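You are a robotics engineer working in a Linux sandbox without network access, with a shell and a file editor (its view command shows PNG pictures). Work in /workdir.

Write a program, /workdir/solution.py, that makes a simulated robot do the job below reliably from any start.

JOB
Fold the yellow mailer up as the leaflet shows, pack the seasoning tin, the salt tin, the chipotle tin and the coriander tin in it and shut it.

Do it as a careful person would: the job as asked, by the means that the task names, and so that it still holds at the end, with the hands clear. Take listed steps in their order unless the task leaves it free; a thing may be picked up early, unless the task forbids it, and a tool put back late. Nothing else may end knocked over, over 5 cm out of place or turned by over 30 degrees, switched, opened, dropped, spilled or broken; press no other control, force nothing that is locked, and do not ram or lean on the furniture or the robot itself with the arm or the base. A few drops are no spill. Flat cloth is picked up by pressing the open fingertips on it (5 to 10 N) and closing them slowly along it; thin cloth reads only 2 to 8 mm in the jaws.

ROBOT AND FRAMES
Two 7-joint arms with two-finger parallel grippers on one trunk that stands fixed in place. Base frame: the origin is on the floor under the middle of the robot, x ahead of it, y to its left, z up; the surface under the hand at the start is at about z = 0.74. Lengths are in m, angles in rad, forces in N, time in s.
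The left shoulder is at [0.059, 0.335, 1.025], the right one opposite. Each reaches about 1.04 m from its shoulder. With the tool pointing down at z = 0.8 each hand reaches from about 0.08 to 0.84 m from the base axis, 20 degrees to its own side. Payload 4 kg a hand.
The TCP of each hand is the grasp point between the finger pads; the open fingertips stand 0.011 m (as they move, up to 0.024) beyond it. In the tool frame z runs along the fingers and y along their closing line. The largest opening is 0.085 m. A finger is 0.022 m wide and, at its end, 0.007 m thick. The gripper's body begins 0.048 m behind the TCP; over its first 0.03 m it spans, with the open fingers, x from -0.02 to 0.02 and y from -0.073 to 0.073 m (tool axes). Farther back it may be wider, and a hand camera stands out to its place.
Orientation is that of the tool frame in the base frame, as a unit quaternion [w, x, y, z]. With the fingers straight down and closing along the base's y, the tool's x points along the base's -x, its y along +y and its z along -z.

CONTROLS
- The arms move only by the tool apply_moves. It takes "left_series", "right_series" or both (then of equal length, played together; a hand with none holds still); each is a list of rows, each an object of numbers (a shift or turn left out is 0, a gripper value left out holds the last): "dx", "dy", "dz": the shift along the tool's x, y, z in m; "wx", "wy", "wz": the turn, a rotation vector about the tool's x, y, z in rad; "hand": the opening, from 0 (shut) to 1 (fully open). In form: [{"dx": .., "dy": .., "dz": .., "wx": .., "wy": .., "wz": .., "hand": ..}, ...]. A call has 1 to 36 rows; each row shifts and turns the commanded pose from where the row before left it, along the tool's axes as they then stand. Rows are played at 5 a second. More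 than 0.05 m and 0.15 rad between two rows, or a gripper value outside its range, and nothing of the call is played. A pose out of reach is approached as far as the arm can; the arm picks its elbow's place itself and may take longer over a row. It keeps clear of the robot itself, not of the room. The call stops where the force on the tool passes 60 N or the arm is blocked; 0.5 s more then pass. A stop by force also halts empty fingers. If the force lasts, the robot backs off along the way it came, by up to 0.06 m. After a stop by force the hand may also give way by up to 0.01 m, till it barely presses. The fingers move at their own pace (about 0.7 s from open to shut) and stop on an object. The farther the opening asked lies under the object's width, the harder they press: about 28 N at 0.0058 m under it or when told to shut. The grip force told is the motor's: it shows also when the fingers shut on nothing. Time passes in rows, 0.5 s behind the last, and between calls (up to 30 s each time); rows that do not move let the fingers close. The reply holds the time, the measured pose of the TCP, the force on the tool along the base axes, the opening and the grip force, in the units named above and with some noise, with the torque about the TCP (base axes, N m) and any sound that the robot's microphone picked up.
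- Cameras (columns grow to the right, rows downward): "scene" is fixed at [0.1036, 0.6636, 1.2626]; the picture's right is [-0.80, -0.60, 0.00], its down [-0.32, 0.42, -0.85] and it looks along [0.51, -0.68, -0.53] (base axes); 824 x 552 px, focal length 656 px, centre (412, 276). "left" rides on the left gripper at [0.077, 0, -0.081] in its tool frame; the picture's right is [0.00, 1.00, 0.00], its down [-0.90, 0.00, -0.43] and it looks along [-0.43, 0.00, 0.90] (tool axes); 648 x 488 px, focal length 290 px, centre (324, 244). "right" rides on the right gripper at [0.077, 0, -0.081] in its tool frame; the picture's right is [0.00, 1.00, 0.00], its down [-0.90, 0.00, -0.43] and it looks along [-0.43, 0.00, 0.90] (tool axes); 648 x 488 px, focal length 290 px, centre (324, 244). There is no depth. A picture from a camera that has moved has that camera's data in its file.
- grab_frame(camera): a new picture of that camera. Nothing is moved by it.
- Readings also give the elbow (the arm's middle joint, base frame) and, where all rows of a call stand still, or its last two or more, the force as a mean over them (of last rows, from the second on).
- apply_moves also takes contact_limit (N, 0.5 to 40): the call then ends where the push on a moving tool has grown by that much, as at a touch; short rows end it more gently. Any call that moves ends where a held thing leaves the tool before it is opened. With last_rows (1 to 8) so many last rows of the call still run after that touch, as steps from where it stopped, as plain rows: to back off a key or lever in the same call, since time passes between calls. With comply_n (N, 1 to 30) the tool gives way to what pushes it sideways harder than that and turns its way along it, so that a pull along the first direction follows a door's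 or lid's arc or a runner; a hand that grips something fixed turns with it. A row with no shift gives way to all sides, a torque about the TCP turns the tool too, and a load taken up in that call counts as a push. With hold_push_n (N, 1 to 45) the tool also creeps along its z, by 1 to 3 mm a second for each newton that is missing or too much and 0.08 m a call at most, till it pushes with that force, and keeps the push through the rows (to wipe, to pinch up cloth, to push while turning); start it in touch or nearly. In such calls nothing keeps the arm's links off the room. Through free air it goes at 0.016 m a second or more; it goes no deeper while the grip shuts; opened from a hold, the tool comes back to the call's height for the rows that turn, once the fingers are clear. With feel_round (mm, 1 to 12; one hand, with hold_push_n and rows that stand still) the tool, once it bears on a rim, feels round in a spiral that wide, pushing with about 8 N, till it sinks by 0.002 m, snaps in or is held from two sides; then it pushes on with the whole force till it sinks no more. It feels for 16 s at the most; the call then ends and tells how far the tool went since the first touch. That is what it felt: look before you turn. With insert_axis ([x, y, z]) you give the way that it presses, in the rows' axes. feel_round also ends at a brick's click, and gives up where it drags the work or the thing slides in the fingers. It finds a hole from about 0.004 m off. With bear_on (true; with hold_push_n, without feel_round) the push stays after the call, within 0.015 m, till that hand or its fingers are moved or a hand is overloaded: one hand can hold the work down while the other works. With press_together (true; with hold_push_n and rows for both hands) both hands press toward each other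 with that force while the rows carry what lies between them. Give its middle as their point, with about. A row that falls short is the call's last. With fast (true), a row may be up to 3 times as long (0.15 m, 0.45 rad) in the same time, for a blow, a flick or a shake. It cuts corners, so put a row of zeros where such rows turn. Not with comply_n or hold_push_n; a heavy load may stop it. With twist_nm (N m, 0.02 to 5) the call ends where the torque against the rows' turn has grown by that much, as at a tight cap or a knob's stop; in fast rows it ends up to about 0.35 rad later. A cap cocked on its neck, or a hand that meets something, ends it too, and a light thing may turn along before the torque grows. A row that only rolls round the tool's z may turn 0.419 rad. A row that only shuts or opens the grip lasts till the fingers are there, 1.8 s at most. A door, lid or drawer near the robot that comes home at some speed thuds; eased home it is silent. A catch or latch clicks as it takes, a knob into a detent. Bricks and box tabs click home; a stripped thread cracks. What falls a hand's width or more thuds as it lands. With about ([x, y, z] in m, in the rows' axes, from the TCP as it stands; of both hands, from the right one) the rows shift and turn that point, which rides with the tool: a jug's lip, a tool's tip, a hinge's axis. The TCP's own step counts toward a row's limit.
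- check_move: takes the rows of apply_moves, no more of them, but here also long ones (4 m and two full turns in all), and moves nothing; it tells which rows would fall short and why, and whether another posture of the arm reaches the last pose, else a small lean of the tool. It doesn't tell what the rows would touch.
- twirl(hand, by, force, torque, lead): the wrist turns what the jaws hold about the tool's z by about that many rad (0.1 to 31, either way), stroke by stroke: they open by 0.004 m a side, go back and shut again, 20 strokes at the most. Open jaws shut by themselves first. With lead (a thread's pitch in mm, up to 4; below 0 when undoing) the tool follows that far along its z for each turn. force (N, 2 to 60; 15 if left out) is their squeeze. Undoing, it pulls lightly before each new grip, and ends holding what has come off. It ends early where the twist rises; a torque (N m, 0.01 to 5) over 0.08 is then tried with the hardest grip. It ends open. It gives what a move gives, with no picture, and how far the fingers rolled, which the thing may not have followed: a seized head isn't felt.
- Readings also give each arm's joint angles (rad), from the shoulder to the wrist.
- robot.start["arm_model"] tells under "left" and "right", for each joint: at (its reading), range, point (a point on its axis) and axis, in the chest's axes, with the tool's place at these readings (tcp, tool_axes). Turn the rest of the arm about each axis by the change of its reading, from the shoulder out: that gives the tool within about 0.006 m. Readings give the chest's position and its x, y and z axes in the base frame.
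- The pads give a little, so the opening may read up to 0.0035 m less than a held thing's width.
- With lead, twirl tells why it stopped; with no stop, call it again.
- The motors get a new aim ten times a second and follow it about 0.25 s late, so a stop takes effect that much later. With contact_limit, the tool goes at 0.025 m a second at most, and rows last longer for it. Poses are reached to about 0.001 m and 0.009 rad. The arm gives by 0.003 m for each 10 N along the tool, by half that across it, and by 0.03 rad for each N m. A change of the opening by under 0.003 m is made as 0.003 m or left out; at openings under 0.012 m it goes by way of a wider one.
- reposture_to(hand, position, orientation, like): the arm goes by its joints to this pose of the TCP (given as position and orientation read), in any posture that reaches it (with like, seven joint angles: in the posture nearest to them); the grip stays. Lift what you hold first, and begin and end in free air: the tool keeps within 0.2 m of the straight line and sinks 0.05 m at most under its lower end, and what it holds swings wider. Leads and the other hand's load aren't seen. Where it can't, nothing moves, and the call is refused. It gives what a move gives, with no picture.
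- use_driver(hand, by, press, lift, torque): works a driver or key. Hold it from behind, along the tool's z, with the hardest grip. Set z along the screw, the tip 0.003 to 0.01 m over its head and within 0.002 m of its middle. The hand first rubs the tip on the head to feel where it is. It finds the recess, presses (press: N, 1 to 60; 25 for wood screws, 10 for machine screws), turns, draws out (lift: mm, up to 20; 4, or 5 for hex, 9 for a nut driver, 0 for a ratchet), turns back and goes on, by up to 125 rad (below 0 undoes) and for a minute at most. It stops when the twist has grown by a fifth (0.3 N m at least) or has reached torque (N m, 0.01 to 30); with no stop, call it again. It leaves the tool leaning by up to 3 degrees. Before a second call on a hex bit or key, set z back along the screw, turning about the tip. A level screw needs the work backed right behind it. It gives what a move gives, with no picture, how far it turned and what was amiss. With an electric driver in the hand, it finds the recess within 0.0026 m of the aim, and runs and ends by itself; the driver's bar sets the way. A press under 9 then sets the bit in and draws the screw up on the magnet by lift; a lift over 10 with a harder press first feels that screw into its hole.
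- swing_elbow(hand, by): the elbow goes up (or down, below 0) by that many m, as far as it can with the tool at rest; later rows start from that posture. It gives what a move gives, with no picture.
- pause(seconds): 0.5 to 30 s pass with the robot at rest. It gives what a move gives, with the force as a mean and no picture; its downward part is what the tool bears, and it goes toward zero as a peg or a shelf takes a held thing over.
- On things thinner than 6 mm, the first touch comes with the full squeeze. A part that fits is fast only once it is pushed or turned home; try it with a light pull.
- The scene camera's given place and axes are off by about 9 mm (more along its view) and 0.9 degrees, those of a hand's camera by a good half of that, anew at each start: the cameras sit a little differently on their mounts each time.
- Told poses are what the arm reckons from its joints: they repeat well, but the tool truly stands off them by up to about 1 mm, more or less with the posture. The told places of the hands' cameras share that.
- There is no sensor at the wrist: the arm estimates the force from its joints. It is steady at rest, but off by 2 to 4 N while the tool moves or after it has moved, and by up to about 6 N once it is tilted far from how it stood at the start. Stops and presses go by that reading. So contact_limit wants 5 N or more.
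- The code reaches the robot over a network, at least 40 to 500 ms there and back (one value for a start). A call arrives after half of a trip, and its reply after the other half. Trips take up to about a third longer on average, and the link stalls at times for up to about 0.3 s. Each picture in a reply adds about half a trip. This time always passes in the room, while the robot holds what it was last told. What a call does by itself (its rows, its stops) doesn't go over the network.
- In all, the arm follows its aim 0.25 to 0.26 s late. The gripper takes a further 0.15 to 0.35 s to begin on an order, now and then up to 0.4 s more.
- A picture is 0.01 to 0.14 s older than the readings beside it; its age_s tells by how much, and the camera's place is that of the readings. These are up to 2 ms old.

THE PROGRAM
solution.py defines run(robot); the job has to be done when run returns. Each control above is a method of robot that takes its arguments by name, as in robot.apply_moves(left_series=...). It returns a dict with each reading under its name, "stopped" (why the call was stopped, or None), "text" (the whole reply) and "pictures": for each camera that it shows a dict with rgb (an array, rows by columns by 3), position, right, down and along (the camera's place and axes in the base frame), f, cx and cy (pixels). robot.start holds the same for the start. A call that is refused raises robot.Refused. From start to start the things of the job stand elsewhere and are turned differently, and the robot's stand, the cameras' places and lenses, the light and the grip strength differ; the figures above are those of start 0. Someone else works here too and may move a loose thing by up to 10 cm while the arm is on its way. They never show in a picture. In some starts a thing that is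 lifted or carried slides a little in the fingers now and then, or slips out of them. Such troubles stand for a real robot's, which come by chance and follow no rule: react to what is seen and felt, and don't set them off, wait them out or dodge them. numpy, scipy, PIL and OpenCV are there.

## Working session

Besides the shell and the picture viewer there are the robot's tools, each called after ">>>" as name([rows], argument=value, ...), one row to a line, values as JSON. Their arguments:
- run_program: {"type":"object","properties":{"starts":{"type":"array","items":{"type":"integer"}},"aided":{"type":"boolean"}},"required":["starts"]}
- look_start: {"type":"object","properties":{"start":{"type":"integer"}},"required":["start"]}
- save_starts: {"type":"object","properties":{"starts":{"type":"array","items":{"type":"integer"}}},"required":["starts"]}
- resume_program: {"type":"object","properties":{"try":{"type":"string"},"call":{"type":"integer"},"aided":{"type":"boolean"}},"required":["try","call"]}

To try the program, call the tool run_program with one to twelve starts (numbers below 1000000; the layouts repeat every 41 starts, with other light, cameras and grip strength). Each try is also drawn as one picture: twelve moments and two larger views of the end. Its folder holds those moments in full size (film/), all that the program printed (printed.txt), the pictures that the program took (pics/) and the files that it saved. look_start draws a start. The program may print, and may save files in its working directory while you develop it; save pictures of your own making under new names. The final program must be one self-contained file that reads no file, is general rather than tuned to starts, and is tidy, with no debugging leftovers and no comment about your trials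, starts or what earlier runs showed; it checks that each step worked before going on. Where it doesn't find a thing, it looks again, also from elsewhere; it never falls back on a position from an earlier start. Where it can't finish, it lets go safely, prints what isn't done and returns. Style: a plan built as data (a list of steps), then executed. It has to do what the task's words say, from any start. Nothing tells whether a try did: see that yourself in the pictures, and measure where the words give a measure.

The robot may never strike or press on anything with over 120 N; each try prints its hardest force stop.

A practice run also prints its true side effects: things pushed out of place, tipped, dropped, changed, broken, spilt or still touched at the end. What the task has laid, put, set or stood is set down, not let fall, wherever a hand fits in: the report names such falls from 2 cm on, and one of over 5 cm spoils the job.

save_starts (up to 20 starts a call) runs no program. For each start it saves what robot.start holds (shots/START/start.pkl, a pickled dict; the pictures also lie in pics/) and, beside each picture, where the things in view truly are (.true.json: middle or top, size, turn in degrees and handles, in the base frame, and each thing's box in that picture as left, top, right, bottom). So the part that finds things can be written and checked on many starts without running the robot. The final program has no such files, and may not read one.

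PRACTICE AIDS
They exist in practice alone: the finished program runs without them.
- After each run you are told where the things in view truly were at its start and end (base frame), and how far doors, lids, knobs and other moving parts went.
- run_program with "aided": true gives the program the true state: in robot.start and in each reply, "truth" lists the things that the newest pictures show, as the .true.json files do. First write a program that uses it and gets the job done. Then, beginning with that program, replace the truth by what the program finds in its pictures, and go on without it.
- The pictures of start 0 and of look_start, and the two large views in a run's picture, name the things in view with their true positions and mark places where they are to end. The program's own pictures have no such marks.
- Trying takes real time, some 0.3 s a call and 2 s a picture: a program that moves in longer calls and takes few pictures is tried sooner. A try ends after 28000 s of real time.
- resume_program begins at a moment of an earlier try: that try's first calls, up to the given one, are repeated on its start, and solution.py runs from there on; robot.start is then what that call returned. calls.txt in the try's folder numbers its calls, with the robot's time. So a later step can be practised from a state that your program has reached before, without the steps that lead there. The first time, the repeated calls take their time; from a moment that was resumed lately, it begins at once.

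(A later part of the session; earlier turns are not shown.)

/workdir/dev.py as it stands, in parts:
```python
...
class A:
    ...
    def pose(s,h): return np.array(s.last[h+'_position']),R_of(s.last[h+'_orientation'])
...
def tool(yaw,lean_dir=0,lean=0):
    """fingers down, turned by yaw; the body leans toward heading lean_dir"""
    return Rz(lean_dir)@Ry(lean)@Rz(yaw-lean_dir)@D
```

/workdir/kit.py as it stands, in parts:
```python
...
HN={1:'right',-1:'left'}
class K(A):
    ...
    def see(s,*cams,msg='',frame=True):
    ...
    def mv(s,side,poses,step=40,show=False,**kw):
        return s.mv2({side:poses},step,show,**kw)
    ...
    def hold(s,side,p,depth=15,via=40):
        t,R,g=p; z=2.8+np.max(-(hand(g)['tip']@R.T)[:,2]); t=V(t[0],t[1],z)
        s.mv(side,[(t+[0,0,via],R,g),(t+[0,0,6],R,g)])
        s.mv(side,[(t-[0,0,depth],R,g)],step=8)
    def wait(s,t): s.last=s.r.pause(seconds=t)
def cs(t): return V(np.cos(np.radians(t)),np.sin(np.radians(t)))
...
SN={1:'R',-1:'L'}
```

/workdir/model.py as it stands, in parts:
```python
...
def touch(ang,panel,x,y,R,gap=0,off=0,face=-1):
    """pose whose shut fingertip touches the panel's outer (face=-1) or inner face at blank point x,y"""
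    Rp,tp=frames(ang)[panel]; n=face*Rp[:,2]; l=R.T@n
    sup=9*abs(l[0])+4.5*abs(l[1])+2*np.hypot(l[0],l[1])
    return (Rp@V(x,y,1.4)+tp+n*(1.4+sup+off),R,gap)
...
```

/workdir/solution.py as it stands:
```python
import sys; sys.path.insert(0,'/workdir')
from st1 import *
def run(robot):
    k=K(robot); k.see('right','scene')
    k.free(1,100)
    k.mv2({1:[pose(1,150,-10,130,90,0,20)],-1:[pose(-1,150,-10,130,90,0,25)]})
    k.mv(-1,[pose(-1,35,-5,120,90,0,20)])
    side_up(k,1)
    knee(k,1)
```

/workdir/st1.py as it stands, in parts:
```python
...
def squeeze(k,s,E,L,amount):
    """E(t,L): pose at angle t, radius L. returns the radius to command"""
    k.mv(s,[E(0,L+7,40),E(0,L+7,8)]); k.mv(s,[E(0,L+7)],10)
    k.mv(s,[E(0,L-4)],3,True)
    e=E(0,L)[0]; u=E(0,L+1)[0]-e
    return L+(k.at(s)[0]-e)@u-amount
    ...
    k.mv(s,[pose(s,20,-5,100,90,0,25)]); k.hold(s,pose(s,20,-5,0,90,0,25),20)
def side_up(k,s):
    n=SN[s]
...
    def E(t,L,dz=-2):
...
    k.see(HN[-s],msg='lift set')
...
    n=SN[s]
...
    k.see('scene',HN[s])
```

```bash
cd /workdir && python - <<'EOF'
s=open('st1.py').read()
i=s.index('def side_up')
s=s[:i]+'''def side_up(k,s):
    n=SN[s]
    k.hold(-s,pose(-s,35,-5,0,90,0,20),20)
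    def E(t,L,dz=-2):
        c=V(150,dz)+L*cs(t)+V(6.5,0); return pose(s,c[0],-24,c[1],90,180,5)
    k.mv(s,[E(0,67,110)])
    L=squeeze(k,s,E,59.5,5.5)
    k.mv(s,[E(t,L) for t in (0,5,10,16,23,31,41)],8,True); k.wait(2); k.see(HN[-s],msg='lift')
    k.mv(s,[E(41,75),E(25,85)],20)
    k.see(HN[-s],msg='lift set')
    P=lambda o,t,i,x,lean:touch({'outer'+n:o,'top'+n:t,'inner'+n:i},'inner'+n,s*x,-10,tool(s,90,0,lean))
    k.mv(s,[P(0,0,25,240,30),P(0,0,7,225,30)],20)
    k.mv(s,[P(0,0,9,205,30)]+[P(o,5,20,200,32) for o in (0,10,20,35,50)]+[P(o,6,24,x,32) for o,x in ((65,192),(80,185),(92,185))],12,True); k.see(HN[-s],msg='up')
def knee(k,s):
    n=SN[s]
    P=lambda o,t,i,x,lean:touch({'outer'+n:o,'top'+n:t,'inner'+n:i},'inner'+n,s*x,-10,tool(s,90,0,lean))
    for t in (15,30,50,75):
        k.mv(s,[P(97,t,25,185,30)],8,True); k.see(HN[-s],msg=f'knee{t}')
    k.see('scene',HN[s])
'''
open('st1.py','w').write(s)
EOF
echo "    knee(k,1)" >> solution.py
```

```text
(no output)
```

>>> resume_program(try="runs/028_start0", call=102, aided=true)

```text
start 0: the program ran to its end; ended at 305 s after 30 calls; force stops 0; side effects: gift is still touched; gift right inner is still touched; picture: runs/030_start0/film.png
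truly, at the start (base frame, m): yellow mailer middle [0.487, 0.023, 0.741], turned -69.0 degrees; seasoning tin middle [0.431, 0.333, 0.749], turned -157.0 degrees; yellow mailer inside top [0.491, 0.025, 0.743], turned -69.0 degrees; salt tin middle [0.565, 0.308, 0.749], turned 136.0 degrees; chipotle tin middle [0.502, -0.334, 0.749], turned -171.0 degrees; coriander tin middle [0.654, -0.383, 0.749], turned -150.0 degrees; yellow mailer right inner wall middle [0.552, -0.146, 0.741], turned to -0.0 degrees (shut 90.0, open 0.0); yellow mailer right wall top middle [0.54, -0.117, 0.741], turned to -0.0 degrees (shut 90.0, open 0.0); yellow mailer right front ear middle [0.451, -0.105, 0.741], turned to -0.0 degrees (shut 90.0, open 0.0); yellow mailer right outer wall middle [0.529, -0.086, 0.741], turned to -0.0 degrees (shut 90.0, open 0.0); yellow mailer right back ear middle [0.599, -0.049, 0.741], turned to 0.0 degrees (shut 90.0, open 0.0); yellow mailer left back ear middle [0.523, 0.152, 0.741], turned to 0.0 degrees (shut 90.0, open 0.0); yellow mailer left wall top middle [0.434, 0.163, 0.741], turned to -0.0 degrees (shut 90.0, open 0.0); yellow mailer left outer wall middle [0.445, 0.133, 0.741], turned to -0.0 degrees (shut 90.0, open 0.0); yellow mailer left inner wall middle [0.423, 0.193, 0.741], turned to -0.0 degrees (shut 90.0, open 0.0); yellow mailer left lid wing middle [0.601, 0.172, 0.741], turned to 0.0 degrees (shut 90.0, open 0.0)
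truly, at the end (base frame, m): yellow mailer middle [0.456, 0.008, 0.741], turned -87.0 degrees; seasoning tin middle [0.431, 0.333, 0.749], turned -157.0 degrees; yellow mailer inside top [0.46, 0.009, 0.743], turned -87.0 degrees; salt tin middle [0.565, 0.308, 0.749], turned 136.0 degrees; yellow mailer right inner wall middle [0.458, -0.042, 0.794], turned to 50.8 degrees (shut 90.0, open 0.0); yellow mailer right wall top middle [0.459, -0.072, 0.801], turned to 51.8 degrees (shut 90.0, open 0.0); yellow mailer right outer wall middle [0.46, -0.077, 0.771], turned to 95.0 degrees (shut 90.0, open 0.0); yellow mailer right front ear middle [0.419, -0.071, 0.775], turned to 107.9 degrees (shut 90.0, open 0.0); yellow mailer left front ear middle [0.412, 0.096, 0.775], turned to 77.7 degrees (shut 90.0, open 0.0); yellow mailer left back ear middle [0.492, 0.102, 0.775], turned to 73.3 degrees (shut 90.0, open 0.0); yellow mailer right back ear middle [0.5, -0.068, 0.775], turned to 107.0 degrees (shut 90.0, open 0.0); yellow mailer front wall middle [0.395, 0.006, 0.769], turned to 71.1 degrees (shut 90.0, open 0.0); yellow mailer left outer wall middle [0.45, 0.126, 0.742], turned to 0.0 degrees (shut 90.0, open 0.0); yellow mailer back wall middle [0.517, 0.011, 0.769], turned to 70.0 degrees (shut 90.0, open 0.0); yellow mailer left wall top middle [0.449, 0.158, 0.742], turned to 0.1 degrees (shut 90.0, open 0.0); yellow mailer right lid wing middle [0.548, -0.085, 0.843], turned to 0.1 degrees (shut 90.0, open 0.0)
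truly, parts that move: yellow mailer right inner wall turns from 90 (shut) to 0 (open) degrees: -0 at the start, -0 to 50.8 on the way, 50.8 at the end; yellow mailer right wall top turns from 90 (shut) to 0 (open) degrees: -0 at the start, -0.5 to 51.8 on the way, 51.8 at the end; yellow mailer right front ear turns from 90 (shut) to 0 (open) degrees: -0 at the start, -0 to 108.1 on the way, 107.9 at the end; yellow mailer right outer wall turns from 90 (shut) to 0 (open) degrees: -0 at the start, -0 to 95.4 on the way, 95 at the end; yellow mailer right back ear turns from 90 (shut) to 0 (open) degrees: 0 at the start, 0 to 107.2 on the way, 107 at the end; yellow mailer left back ear turns from 90 (shut) to 0 (open) degrees: 0 at the start, 0 to 73.4 on the way, 73.3 at the end; yellow mailer left wall top turns from 90 (shut) to 0 (open) degrees: -0 at the start, -0 to 0.1 on the way, 0.1 at the end; yellow mailer left outer wall turns from 90 (shut) to 0 (open) degrees: -0 at the start, -0 to -0 on the way, 0 at the end
```

```bash
cd /workdir && ./L | cut -c1-250
```

```text
/workdir/runs/030_start0
  [] [0.456, 0.01, 0.741] -87.0  back=72 bearL=73 bearR=72 fearR=74 front=71
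t=278  r (216.0,-23.8,-0.0) e(3.9,0.2,2.0) F(5.3,-0.5,4.7) g0.0 
t=281  r (203.9,-24.0,34.8) e(6.3,-0.1,1.3) F(10.0,0.6,4.7) g0.0 
  [lift] [0.456, 0.009, 0.741] -87.0  back=71 bearL=73 bearR=72 fearL=78 fearR=74 front=71 innerR=24 topR=13
  [lift set] [0.456, 0.009, 0.741] -87.0  back=71 bearL=73 bearR=72 fearL=78 fearR=74 front=71 innerR=9
t=295  r (72.6,-10.1,95.5) e(0.5,-0.2,0.1) F(2.1,-1.8,1.0) g0.0 
  [up] [0.456, 0.009, 0.741] -87.0  back=70 bearL=73 bearR=89 fearL=78 fearR=89 front=71 innerR=27 outerR=88 topR=10
t=297  r (58.2,-9.9,89.2) e(0.7,0.1,0.2) F(2.8,-0.5,0.6) g0.0 
  [knee15] [0.456, 0.009, 0.741] -87.0  back=70 bearL=73 bearR=101 fearL=78 fearR=102 front=71 innerR=31 outerR=94 topR=14
t=299  r (50.8,-9.5,82.1) e(0.9,0.4,1.3) F(1.8,0.9,1.6) g0.0 
  [knee30] [0.456, 0.009, 0.741] -87.0  back=70 bearL=73 bearR=106 fearL=78 fearR=106 front=71 innerR=36 outerR=95 topR=22
t=301  r (45.7,-10.0,71.4) e(1.1,-0.1,0.5) F(3.0,0.6,1.8) g0.0 
  [knee50] [0.456, 0.009, 0.741] -87.0  back=70 bearL=73 bearR=105 fearL=78 fearR=106 front=71 innerR=39 outerR=95 topR=38
t=303  r (42.6,-10.2,57.9) e(0.3,-0.3,1.4) F(1.8,0.2,2.3) g0.0 
  [knee75] [0.456, 0.009, 0.741] -87.0  back=70 bearL=73 bearR=107 fearL=78 fearR=108 front=71 innerR=51 outerR=95 topR=51
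  [] [0.456, 0.008, 0.741] -87.0  back=70 bearL=73 bearR=107 fearL=78 fearR=108 front=71 innerR=51 outerR=95 topR=52
```

```bash
cd /workdir && ls && cat dev.py && cat model.py
```

```text
L
__pycache__
dev.py
g2.py
geo.py
kit.py
model.py
mont.py
pics
runs
shots
solution.py
st1.py
start0
summ.py
t1.py
import numpy as np, json
from scipy.spatial.transform import Rotation as Ro
def R_of(q): return Ro.from_quat([q[1],q[2],q[3],q[0]]).as_matrix()
def rot(v): return Ro.from_rotvec(v).as_matrix()
Rx=lambda d:rot([np.radians(d),0,0])
Ry=lambda d:rot([0,np.radians(d),0])
Rz=lambda d:rot([0,0,np.radians(d)])
D=np.diag([-1.,1,-1])
V=lambda *a:np.array(a,float)
def tipz(gap):
    y=0.037-(0.0854-gap)/2
    return 0.011+np.sqrt(0.0575**2-y*y)-0.044
class A:
    def __init__(s,robot):
        s.r=robot; s.last=robot.start
        if 'left_position' not in s.last: s.last=robot.pause(seconds=0.5)
        s.cmd={h:s.pose(h) for h in ('left','right')}
        s.hand={h:round(s.last[h+'_finger_gap']/0.085,2) for h in ('left','right')}
        s.T={}
    def pose(s,h): return np.array(s.last[h+'_position']),R_of(s.last[h+'_orientation'])
    def sync(s,h): s.cmd[h]=s.pose(h)
    def play(s,paths,step=0.04,ang=0.13,quiet=False,**kw):
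        """paths: hand -> list of (tcp, R, hand or None), equal lengths"""
        hs=list(paths); n=len(paths[hs[0]]); rows={h:[] for h in hs}
        cur={h:s.cmd[h] for h in hs}
        for k in range(n):
            m=1
            for h in hs:
                p,R,g=paths[h][k]; p0,R0=cur[h]
                m=max(m,np.ceil(np.linalg.norm(p-p0)/step-1e-6),np.ceil(np.linalg.norm(Ro.from_matrix(R0.T@R).as_rotvec())/ang-1e-6))
            m=int(m)
            for h in hs:
                p,R,g=paths[h][k]; p0,R0=cur[h]; w=Ro.from_matrix(R0.T@R).as_rotvec()/m; Rc=R0
                for i in range(m):
                    d=Rc.T@(p-p0)/m
                    row=dict(dx=d[0],dy=d[1],dz=d[2],wx=w[0],wy=w[1],wz=w[2])
                    if g is not None: row['hand']=s.hand[h]+(g-s.hand[h])*(i+1)/m if kw.get('ramp') else g
                    rows[h].append({a:float(b) for a,b in row.items()}); Rc=Rc@rot(w)
                if g is not None: s.hand[h]=g
                cur[h]=(p,R)
        kw.pop('ramp',None)
        N=len(rows[hs[0]])
        for i in range(0,N,36):
            s.last=s.r.apply_moves(**{h+'_series':rows[h][i:i+36] for h in hs},**kw)
            if s.last['stopped'] or 'out of reach' in s.last['text']:
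                for h in hs: s.sync(h)
                break
        else:
            s.cmd.update(cur)
        if 'hold_push_n' in kw:
            for h in hs: s.sync(h)
        if not quiet: s.show(hs)
        if 'out of reach' in s.last['text']: print([l for l in s.last['text'].split('\n') if 'reach' in l]); raise SystemExit
        return s.last['stopped']
    def show(s,hs=('left','right')):
        L=s.last; extra=[l for l in L['text'].split('\n') if not l.startswith(('left_','right_','chest','time')) and 'joints allow' not in l and 'stops so far' not in l]
        print(f"t={L['time']:.1f}",' | '.join(f"{h[0]} p={np.round(s.pose(h)[0]*1000,1)} err={np.round((s.pose(h)[0]-s.cmd[h][0])*1000,1)} F={L[h+'_force']} gap={L[h+'_finger_gap']}" for h in hs),extra or '')
    def go(s,h,p,R,g=None,**kw): return s.play({h:[(p,R,g)]},**kw)
    def tip(s,h,p,R,g=None):
        gg=s.hand[h] if g is None else g
        return (p-R[:,2]*tipz(gg*0.085),R,g)
    def grip(s,h,g): return s.play({h:[(*s.cmd[h],g)]})
    def look(s,cam='scene',keys=None):
        r=s.r.grab_frame(camera=cam)
        T={t['name'].replace('yellow mailer ','').replace('yellow ',''):t for t in r.get('truth',[])}
        s.T.update(T)
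        m=T.get('mailer',{})
        print('   look',cam,m.get('centre'),m.get('yaw'),m.get('tilt'),{n:t['now'] for n,t in T.items() if 'now' in t and abs(t['now'])>0.5})
        return r
    def frame(s):
        m=s.T['mailer']; return V(m['centre'][0],m['centre'][1],0.74),Rz(m['yaw'])
import builtins
_log=open('log.txt','w',buffering=1)
def print(*a): builtins.print(*a,file=_log)
def tool(yaw,lean_dir=0,lean=0):
    """fingers down, turned by yaw; the body leans toward heading lean_dir"""
    return Rz(lean_dir)@Ry(lean)@Rz(yaw-lean_dir)@D
"""dev: geometry of blank and hand, clearance checks (mm, deg, mailer frame)"""
import numpy as np
from scipy.spatial import cKDTree
from scipy.spatial.transform import Rotation as Ro
V=lambda *a:np.array(a,float)
def rot(v): return Ro.from_rotvec(v).as_matrix()
Rx=lambda d:rot([np.radians(d),0,0])
Ry=lambda d:rot([0,np.radians(d),0])
Rz=lambda d:rot([0,0,np.radians(d)])
D=np.diag([-1.,1,-1])
def rect(x0,x1,y0,y1): return [(x0,y0),(x1,y0),(x1,y1),(x0,y1)]
PAN={'floor':(None,None,None,rect(-88.3,88.3,-51.4,51.4)),
 'front':('floor',(0,-51.4),(0,-1),rect(-85,85,-109.5,-51.4)),
 'back':('floor',(0,51.4),(0,1),rect(-85,85,51.4,109.2)),
 'lid':('back',(0,109.2),(0,1),rect(-77.2,77.2,109.2,208.9)),
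 'flap':('lid',(0,208.9),(0,1),[(-73,208.9),(73,208.9),(73,245),(68,256),(58,260),(-58,260),(-68,256),(-73,245)])}
for s,n in ((1,'R'),(-1,'L')):
    m=lambda P:[(s*x,y) for x,y in P]
    ear=[(84.9,54),(128,54),(132,58),(132,92),(107,106),(84.9,106)]
    PAN['bear'+n]=('back',(s*84.9,0),(s,0),m(ear))
    PAN['fear'+n]=('front',(s*84.9,0),(s,0),m([(x,-y) for x,y in ear]))
    PAN['wing'+n]=('lid',(s*77.2,0),(s,0),m([(77.2,112),(89,115),(101,122),(111,131),(119,141),(125,153),(125,178),(92,201),(77.2,204)]))
    PAN['outer'+n]=('floor',(s*88.3,0),(s,0),m(rect(88.3,146.3,-52.5,52.5)))
    PAN['top'+n]=('outer'+n,(s*146.3,0),(s,0),m(rect(146.3,153.2,-49,49)))
    PAN['inner'+n]=('top'+n,(s*153.2,0),(s,0),m([(153.2,-49),(209.5,-46),(209.5,46),(153.2,49)]))
def frames(ang):
    T={}
    for n,(par,h,o,_) in PAN.items():
        if par is None: T[n]=ang.get('base',(np.eye(3),np.zeros(3))); continue
        R=rot(np.radians(ang.get(n,0))*V(o[1],-o[0],0)); p=V(*h,1.4)
        R0,t0=T[par]; T[n]=(R0@R,t0+R0@(p-R@p))
    return T
def tipz(gap):
    y=37-(85.4-gap)/2
    return 11+np.sqrt(57.5**2-y*y)-44
def _box(x0,x1,y0,y1,s0,s1,d=3):
    g=[np.linspace(a,b,max(2,int(abs(b-a)/d)+1)) for a,b in ((x0,x1),(y0,y1),(s0,s1))]
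    P=np.stack(np.meshgrid(*g),-1).reshape(-1,3)
    k=np.isclose(P[:,0],x0)|np.isclose(P[:,0],x1)|np.isclose(P[:,1],y0)|np.isclose(P[:,1],y1)|np.isclose(P[:,2],s0)|np.isclose(P[:,2],s1)
    return P[k]
def _cyl(r,s0,s1,d=6):
    a,s=np.meshgrid(np.arange(0,2*np.pi,d/r),np.arange(s0,s1+1,d))
    return np.c_[r*np.cos(a.ravel()),r*np.sin(a.ravel()),s.ravel()]
_H={}
def hand(gap):
    """points by part, tool axes, origin at the fingertips' middle"""
    gap=round(gap)
    if gap in _H: return _H[gap]
    t=tipz(gap); g=gap/2; H={}
    two=lambda P:np.r_[P,P*[1,-1,1]]
    H['tip']=two(_box(-11,11,g,g+6.5,0,8,1.5))
    H['fing']=two(_box(-11,11,g,g+12,8,40,2))
    out=max(60,min(73,g+45))
    L=[]
    for s in np.arange(42,t+63,3):
        y=np.interp(s,[42,t+62 if gap<40 else t+40],[g+28,out]); x=np.interp(s-t,[13,37,70],[13,14,18])
        L.append(_box(-x,x,max(g,y-30),y,s,s+.1))
    H['link']=two(np.vstack(L))
    H['palm']=np.r_[_box(-18,18,-38,38,t+48,t+62,4),_box(-20,20,-out,out,t+62,t+80,4)]
    H['body']=np.r_[_cyl(40,t+85,t+130),_cyl(47,t+130,t+330,8)]
    H['box']=_box(-53,-28,-20,20,t+74,t+120,4)
    H['cam']=np.r_[_box(58,95,-22,22,t+75,t+112,4),_box(35,80,-47,47,t+140,t+190,6),_box(35,70,-10,10,t+100,t+125,5)]
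    _H[gap]={k:v*[1,1,-1] for k,v in H.items()}
    return _H[gap]
def polydist(P,poly):
    A=np.array(poly,float); B=np.roll(A,-1,0); E=B-A
    d=P[:,None]-A; t=np.clip((d*E).sum(-1)/(E*E).sum(-1),0,1)
    dist=np.linalg.norm(d-t[...,None]*E,axis=-1).min(1)
    c=E[:,0]*d[...,1]-E[:,1]*d[...,0]
    return np.where((c>=0).all(1)|(c<=0).all(1),0,dist)
def clear(ang,hands,lim=8,cx=470):
    """hands: side -> (tip,R,gap); returns {what: distance} for all under lim"""
    T=frames(ang); out={}; W={}
    for s,(p,R,g) in hands.items():
        n='R' if s>0 else 'L'; W[s]={k:v@R.T+p for k,v in hand(g).items()}
        for k,P in W[s].items():
            if k not in('tip',) and P[:,2].min()<lim: out[f'{n}.{k}/table']=P[:,2].min()
            for pn,(Rp,tp) in T.items():
                Q=(P-tp)@Rp; dz=np.abs(Q[:,2]-1.4); m=dz<lim+1.4
                if m.any():
                    d=np.hypot(polydist(Q[m,:2],PAN[pn][3]),np.maximum(dz[m]-1.4,0)).min()
                    if d<lim: out[f'{n}.{k}/{pn}']=d
        w=p-R[:,2]*(310+tipz(g)); d=np.linalg.norm(w-V(335*s,59-cx,285))
        if d>720 or d<260: out[f'{n}.reach']=-d
    if len(W)==2:
        for k,P in W[1].items():
            tr=cKDTree(P)
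            for j,Q in W[-1].items():
                d=tr.query(Q,distance_upper_bound=lim+12)[0].min()
                if d<lim+12: out[f'R.{k}/L.{j}']=d
    return out
def sweep(states,name='',**kw):
    W={}
    for i,(ang,hands) in enumerate(states):
        for k,d in clear(ang,hands,**kw).items():
            if k not in W or d<W[k][0]: W[k]=(d,i)
    print(name,' '.join(f'{k}={d:.0f}@{i}' for k,(d,i) in W.items()))
def tool(s,yaw,az=0,lean=0):
    """right hand as given, left hand mirrored. yaw 0: camera inward; 90: camera to the front; az 0: leans to its own side, 90: to the lid"""
    if s<0: yaw,az=180-yaw,180-az
    return Rz(az)@Ry(lean)@Rz(yaw-az)@D
def pose(s,x,y,z,yaw=0,az=0,lean=0,gap=0): return (V(s*x,y,z),tool(s,yaw,az,lean),gap)
def touch(ang,panel,x,y,R,gap=0,off=0,face=-1):
    """pose whose shut fingertip touches the panel's outer (face=-1) or inner face at blank point x,y"""
    Rp,tp=frames(ang)[panel]; n=face*Rp[:,2]; l=R.T@n
    sup=9*abs(l[0])+4.5*abs(l[1])+2*np.hypot(l[0],l[1])
    return (Rp@V(x,y,1.4)+tp+n*(1.4+sup+off),R,gap)
def chk(states,name='',lim=6,ok=(),**kw):
    W={}
    for i,(ang,hands) in enumerate(states):
        for k,d in clear(ang,hands,lim=lim,**kw).items():
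            if any(o in k for o in ok) or k[2:] in('tip/floor','fing/floor','fing/table'): continue
            if k not in W or d<W[k][0]: W[k]=(d,i)
    print(name,' '.join(f'{k}={d:.0f}@{i}' for k,(d,i) in W.items()))
```

```bash
cd /workdir && cat kit.py && cat st1.py && cat solution.py && cat L && tail -5 runs/030_start0/calls.txt
```

```text
"""dev: motion in the mailer frame (mm) with truth"""
from dev import A,print
from model import *
NM={'front wall':'front','back wall':'back','tuck flap':'flap','lid':'lid'}
for a,b in (('left','L'),('right','R')):
    for c,d in (('front ear','fear'),('back ear','bear'),('outer wall','outer'),('wall top','top'),('inner wall','inner'),('lid wing','wing')): NM[f'{a} {c}']=d+b
HN={1:'right',-1:'left'}
class K(A):
    def __init__(s,robot):
        super().__init__(robot); s.ang={}
    def see(s,*cams,msg='',frame=True):
        for cam in cams or ('scene',):
            r=s.r.grab_frame(camera=cam)
            T={t['name'].replace('yellow mailer ','').replace('yellow ',''):t for t in r.get('truth',[])}
            s.T.update(T)
            s.ang.update({NM.get(n,n):t['now'] for n,t in T.items() if 'now' in t})
        m=s.T['mailer']
        if frame: s.o=V(m['centre'][0]*1000,m['centre'][1]*1000,740); s.M=Rz(m['yaw'])
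        print(f"  [{msg}]",m['centre'],m['yaw'],m.get('tilt') or '',' '.join(f'{n}={v:.0f}' for n,v in sorted(s.ang.items()) if abs(v)>1.5))
    def conv(s,p):
        t,R,g=p; R=s.M@R
        return ((s.o+s.M@t-R[:,2]*tipz(g))/1000,R,g/85)
    def mv(s,side,poses,step=40,show=False,**kw):
        return s.mv2({side:poses},step,show,**kw)
    def mv2(s,d,step=40,show=False,**kw):
        st=s.play({HN[k]:[s.conv(p) for p in v] for k,v in d.items()},step=step/1000,quiet=True,**kw)
        if st and 'held thing' in st and not kw:
            print('  (held thing stop)'); st=s.play({HN[k]:[s.conv(v[-1])] for k,v in d.items()},step=step/1000,quiet=True)
        for k in d:
            q=np.array(s.last[HN[k]+'_joint angles'])
            if (np.abs(q)>[2.85,2.05,2.85,2.4,2.85,1.92,2.85]).any(): print('  joints',HN[k],q,np.round(s.at(k)[0]))
        if show or st: s.rep(list(d))
        return st
    def at(s,side):
        h=HN[side]; p,R=s.pose(h); g=s.last[h+'_finger_gap']*1000
        return (s.M.T@(p*1000+R[:,2]*tipz(g)-s.o),s.M.T@R,g)
    def cm(s,side):
        h=HN[side]; p,R=s.cmd[h]; g=s.hand[h]*85
        return (s.M.T@(p*1000+R[:,2]*tipz(g)-s.o),s.M.T@R,g)
    def rep(s,sides=(1,-1),msg=''):
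        L=s.last; extra=[l for l in L['text'].split('\n') if not l.startswith(('left_','right_','chest','time')) and 'joints allow' not in l and 'stops so far' not in l]
        f=lambda v:'('+','.join(f'{x:.1f}' for x in v)+')'
        print(f"t={L['time']:.0f}",msg,' | '.join(f"{HN[k][0]} {f(s.at(k)[0])} e{f(s.M.T@(s.pose(HN[k])[0]-s.cmd[HN[k]][0])*1000)} F{f(s.M.T@V(*L[HN[k]+'_force']))} g{s.at(k)[2]:.1f}" for k in sides),extra or '')
    def up(s,side,dz,**kw):
        t,R,g=s.cm(side); s.mv(side,[(t+[0,0,dz],R,g)],**kw)
    def out(s,side,d,**kw):
        t,R,g=s.cm(side); s.mv(side,[(t-R[:,2]*d,R,g)],**kw)
    def hold(s,side,p,depth=15,via=40):
        t,R,g=p; z=2.8+np.max(-(hand(g)['tip']@R.T)[:,2]); t=V(t[0],t[1],z)
        s.mv(side,[(t+[0,0,via],R,g),(t+[0,0,6],R,g)])
        s.mv(side,[(t-[0,0,depth],R,g)],step=8)
    def wait(s,t): s.last=s.r.pause(seconds=t)
def cs(t): return V(np.cos(np.radians(t)),np.sin(np.radians(t)))
def _free(s,side,dz=40):
    s.up(side,dz); s.wait(0.5); s.sync(HN[side])
K.free=_free
def _turn(s,side,p,via_yaws):
    pass
SN={1:'R',-1:'L'}
from kit import *
def drag(k,cx,cy,yaw,r=100):
    for it in range(4):
        k.see(msg='drag')
        cur=k.T['mailer']['yaw']; d=(yaw-cur+180)%360-180; goal=V(cx,cy,740)
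        if abs(d)<3 and np.linalg.norm(goal-k.o)<8: return
        d=np.clip(d,-60,60); o=k.o.copy()
        k.M=Rz(-90); k.o=o
        P=lambda s,u,z:((lambda q:(q,tool(s,90,0,18),0))(k.M.T@(goal-o)*u+Rz(d*(u-.5))@V(s*r,0,z)))
        k.mv2({s:[P(s,0,70),P(s,0,12)] for s in (1,-1)})
        k.mv2({s:[P(s,0,-5)] for s in (1,-1)},8)
        k.mv2({s:[P(s,u,-5) for u in np.linspace(0,1,7)[1:]] for s in (1,-1)},12,True)
        k.mv2({s:[P(s,1,12),P(s,1,90)] for s in (1,-1)},20)
def squeeze(k,s,E,L,amount):
    """E(t,L): pose at angle t, radius L. returns the radius to command"""
    k.mv(s,[E(0,L+7,40),E(0,L+7,8)]); k.mv(s,[E(0,L+7)],10)
    k.mv(s,[E(0,L-4)],3,True)
    e=E(0,L)[0]; u=E(0,L+1)[0]-e
    return L+(k.at(s)[0]-e)@u-amount
def back(k):
    k.mv2({1:[pose(1,25,-125,80,0,90,5)],-1:[pose(-1,-15,82,90,0,0,35)]}); k.hold(-1,pose(-1,-15,82,0,0,0,35))
    def E(t,L,dz=-2):
        c=V(51.4,dz)+L*cs(t)*[-1,1]-V(6.5,0); return pose(1,25,c[0],c[1],0,90,5)
    L=squeeze(k,1,E,161,3)
    k.mv(1,[E(t,L) for t in (0,1.5,3,5,8,12,18,25,32,40,50)],7,True)
    k.wait(3); k.see('left',msg='M',frame=False)
    k.mv(1,[E(50,185),E(30,200)],15)
    k.mv(1,[pose(1,60,-150,150,0,0,20),pose(1,60,-30,150,100,0,30),pose(1,60,-30,60,100,0,30)])
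    k.mv2({1:[pose(1,60,-30,12,100,0,30)],-1:[pose(-1,60,70,110,0,0,35)]},8)
    k.hold(1,pose(1,60,-30,0,100,0,30),via=6)
    k.see('right',msg='floor down')
    R=tool(-1,90,8,52)
    rod=lambda t,x=98,y=190,off=8:touch({'back':t},'wingL',-x,y,R,off=off)
    p=pose(-1,150,185,14,90,8,52)
    k.mv(-1,[(p[0]+[0,0,110],R,0),p])
    k.mv(-1,[pose(-1,92,188,14,90,8,52)],10)
    k.mv(-1,[rod(t) for t in (20,30,45,60,75,90,102)],10,True)
    k.wait(3)
    k.mv(-1,[rod(t) for t in (80,60,42)],20)
    k.up(1,50); k.mv(1,[pose(1,165,0,60,0,0,25,60)]); k.hold(1,pose(1,168,0,0,0,0,25,60))
    k.see('right',msg='rod set')
    R2=tool(-1,90,25,52)
    k.mv(-1,[rod(t) for t in (55,70,85,98)],12)
    k.mv(-1,[touch({'back':t},'back',-x,y,R2,off=o) for t,x,y,o in ((101,85,170,4),(104,75,140,1),(108,62,112,0),(114,55,97,0),(122,55,97,0),(130,55,97,0),(139,55,97,0))],8,True)
    k.wait(7); k.see('right',msg='over')
    k.mv(-1,[touch({'back':t},'back',-55,97,R2) for t in (120,100,85,72)],12)
    k.out(-1,110)
    k.up(1,50)
    k.see('right',msg='back set')
def front(k):
    k.mv(1,[pose(1,150,-60,140,0,0,10),pose(1,120,-110,140,-90,0,0),pose(1,60,-125,100,-180,90,5)])
    k.mv(-1,[pose(-1,200,80,150,90,0,45),pose(-1,190,-10,150,90,0,35),pose(-1,8,10,100,90,-5,30)])
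    k.hold(-1,pose(-1,0,20,0,90,-8,30),24)
    def E(t,L,dz=-2):
        c=V(-51.4,dz)+L*cs(t)*[-1,1]-V(6.5,0)
        return pose(1,25,c[0],c[1],-180,90,5)
    L=squeeze(k,1,E,58,7)
    t,R,g=k.cm(-1)
    k.mv2({1:[E(0,L)],-1:[(t+[0,-3,0],R,g)]},3,True)
    k.mv(1,[E(t,L) for t in (5,10,15,20,26,33,41,50,58)],8,True)
    k.wait(2); k.see('left',msg='lifted')
    k.mv(1,[E(55,72),E(30,90)],20)
    front2(k)
def front2(k):
    P=lambda t,lean,r=45:touch({'front':t},'front',35,-51.4-r,tool(1,-90,-85,lean))
    k.mv(1,[P(25,0,85),P(10,30,75)],20)
    k.mv(1,[P(11,30)]+[P(t,l) for t,l in ((25,30),(40,30),(55,30),(70,30),(85,30),(100,28),(112,26),(125,24),(139,22))],8,True)
    k.wait(7); k.see('left',msg='over')
    k.mv(1,[P(t,l) for t,l in ((120,25),(100,28),(85,30),(70,30))],12)
    k.out(1,50)
    k.see('left',msg='front set')
    k.mv(1,[pose(1,150,-110,110,-90,0,10),pose(1,150,-110,110,0,0,10),pose(1,150,-110,110,90,0,20)])
def ears(k,s,top=132):
    n=SN[s]; a={'front':k.ang['front'],'back':k.ang['back']}
    F=lambda t:touch(dict(a,**{'fear'+n:t}),'fear'+n,s*117,-80,tool(s,90,-10,25))
    p=F(-20); k.mv(s,[(p[0]+[0,0,70],p[1],0),p])
    k.mv(s,[F(t) for t in np.linspace(0,top,10)],8,True)
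    k.wait(6); k.see(HN[-s],msg='fear over')
    k.mv(s,[F(t) for t in np.linspace(top,55,6)],12)
    def B(t):
        d=np.interp(t,[0,60,135],[10,0,-25])
        return touch(dict(a,**{'bear'+n:t}),'bear'+n,s*117,82,tool(s,90+d,d,55))
    p=B(-25)
    k.mv(s,[pose(s,160,-30,60,90,0,40),pose(s,165,50,35,100,10,55),pose(s,160,90,30,100,10,55),p])
    k.mv(s,[B(t) for t in np.linspace(0,top,10)],8,True)
    k.wait(6); k.see(HN[-s],msg='bear over')
    k.mv(s,[B(t) for t in np.linspace(top,55,6)],12)
    k.out(s,50)
    k.see(HN[-s],'scene',msg='bear set')
def swap(k,s):
    """hand s becomes the holder"""
    k.up(-s,100)
    k.mv2({s:[pose(s,150,-10,110,90,0,30)],-s:[pose(-s,150,-10,110,90,0,25)]})
    k.mv(s,[pose(s,20,-5,100,90,0,25)]); k.hold(s,pose(s,20,-5,0,90,0,25),20)
def side_up(k,s):
    n=SN[s]
    k.hold(-s,pose(-s,35,-5,0,90,0,20),20)
    def E(t,L,dz=-2):
        c=V(150,dz)+L*cs(t)+V(6.5,0); return pose(s,c[0],-24,c[1],90,180,5)
    k.mv(s,[E(0,67,110)])
    L=squeeze(k,s,E,59.5,5.5)
    k.mv(s,[E(t,L) for t in (0,5,10,16,23,31,41)],8,True); k.wait(2); k.see(HN[-s],msg='lift')
    k.mv(s,[E(41,75),E(25,85)],20)
    k.see(HN[-s],msg='lift set')
    P=lambda o,t,i,x,lean:touch({'outer'+n:o,'top'+n:t,'inner'+n:i},'inner'+n,s*x,-10,tool(s,90,0,lean))
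    k.mv(s,[P(0,0,25,240,30),P(0,0,7,225,30)],20)
    k.mv(s,[P(0,0,9,205,30)]+[P(o,5,20,200,32) for o in (0,10,20,35,50)]+[P(o,6,24,x,32) for o,x in ((65,192),(80,185),(92,185))],12,True); k.see(HN[-s],msg='up')
def knee(k,s):
    n=SN[s]
    P=lambda o,t,i,x,lean:touch({'outer'+n:o,'top'+n:t,'inner'+n:i},'inner'+n,s*x,-10,tool(s,90,0,lean))
    for t in (15,30,50,75):
        k.mv(s,[P(97,t,25,185,30)],8,True); k.see(HN[-s],msg=f'knee{t}')
    k.see('scene',HN[s])
import sys; sys.path.insert(0,'/workdir')
from st1 import *
def run(robot):
    k=K(robot); k.see('right','scene')
    k.free(1,100)
    k.mv2({1:[pose(1,150,-10,130,90,0,20)],-1:[pose(-1,150,-10,130,90,0,25)]})
    k.mv(-1,[pose(-1,35,-5,120,90,0,20)])
    side_up(k,1)
    knee(k,1)
#!/bin/bash
d=$(ls -d /workdir/runs/* | tail -1); echo $d; cat $d/log.txt | cut -c1-${1:-260}; tail -5 $d/printed.txt | cut -c1-300
128 301.4 s grab_frame
129 302.9 s apply_moves
130 303.4 s grab_frame
131 304.0 s grab_frame
132 304.7 s grab_frame
```

```bash
cd /workdir && cat runs/030_start0/log.txt | cut -c1-250 && ls runs/030_start0/pics | tail -8 && cat mont.py
```

```text
  [] [0.456, 0.01, 0.741] -87.0  back=72 bearL=73 bearR=72 fearR=74 front=71
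t=278  r (216.0,-23.8,-0.0) e(3.9,0.2,2.0) F(5.3,-0.5,4.7) g0.0 
t=281  r (203.9,-24.0,34.8) e(6.3,-0.1,1.3) F(10.0,0.6,4.7) g0.0 
  [lift] [0.456, 0.009, 0.741] -87.0  back=71 bearL=73 bearR=72 fearL=78 fearR=74 front=71 innerR=24 topR=13
  [lift set] [0.456, 0.009, 0.741] -87.0  back=71 bearL=73 bearR=72 fearL=78 fearR=74 front=71 innerR=9
t=295  r (72.6,-10.1,95.5) e(0.5,-0.2,0.1) F(2.1,-1.8,1.0) g0.0 
  [up] [0.456, 0.009, 0.741] -87.0  back=70 bearL=73 bearR=89 fearL=78 fearR=89 front=71 innerR=27 outerR=88 topR=10
t=297  r (58.2,-9.9,89.2) e(0.7,0.1,0.2) F(2.8,-0.5,0.6) g0.0 
  [knee15] [0.456, 0.009, 0.741] -87.0  back=70 bearL=73 bearR=101 fearL=78 fearR=102 front=71 innerR=31 outerR=94 topR=14
t=299  r (50.8,-9.5,82.1) e(0.9,0.4,1.3) F(1.8,0.9,1.6) g0.0 
  [knee30] [0.456, 0.009, 0.741] -87.0  back=70 bearL=73 bearR=106 fearL=78 fearR=106 front=71 innerR=36 outerR=95 topR=22
t=301  r (45.7,-10.0,71.4) e(1.1,-0.1,0.5) F(3.0,0.6,1.8) g0.0 
  [knee50] [0.456, 0.009, 0.741] -87.0  back=70 bearL=73 bearR=105 fearL=78 fearR=106 front=71 innerR=39 outerR=95 topR=38
t=303  r (42.6,-10.2,57.9) e(0.3,-0.3,1.4) F(1.8,0.2,2.3) g0.0 
  [knee75] [0.456, 0.009, 0.741] -87.0  back=70 bearL=73 bearR=107 fearL=78 fearR=108 front=71 innerR=51 outerR=95 topR=51
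  [] [0.456, 0.008, 0.741] -87.0  back=70 bearL=73 bearR=107 fearL=78 fearR=108 front=71 innerR=51 outerR=95 topR=52
162_left.json
162_left.png
164_left.json
164_left.png
165_scene.json
165_scene.png
166_right.json
166_right.png
import sys,glob
from PIL import Image
# usage: mont.py [pattern] [cols] [scale] [slice] ; newest run
d=sorted(glob.glob('runs/*'))[-1]
pat=sys.argv[1] if len(sys.argv)>1 else 'pics/*.png'
if pat.startswith('runs'): f=sorted(glob.glob(pat))
else: f=[x for x in sorted(glob.glob(d+'/'+pat)) if '/000_' not in x]
cols=int(sys.argv[2]) if len(sys.argv)>2 else 3
sc=float(sys.argv[3]) if len(sys.argv)>3 else 1
if len(sys.argv)>4: f=eval('f['+sys.argv[4]+']')
w,h=int(648*sc),int(488*sc)
W=Image.new('RGB',(w*cols,h*((len(f)+cols-1)//cols)))
for i,n in enumerate(f):
    im=Image.open(n); im.thumbnail((w,h)) if sc<=1 else None
    W.paste(im,(w*(i%cols),h*(i//cols)))
W.save('pics/m.png'); print(len(f))
```

View /workdir/start0/pics/000_scene.png

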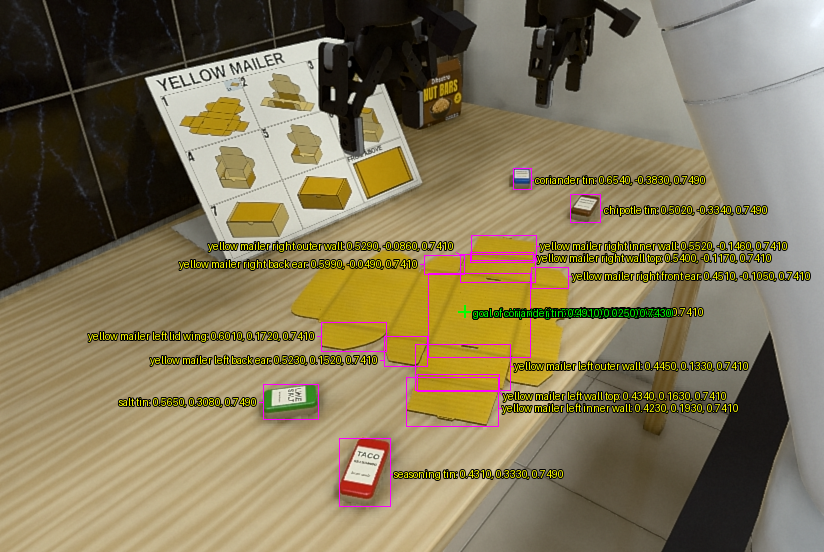

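```bash
cd /workdir && python3 mont.py 'pics/*.png' 3 0.8 '-3:'
```

```text
3
```

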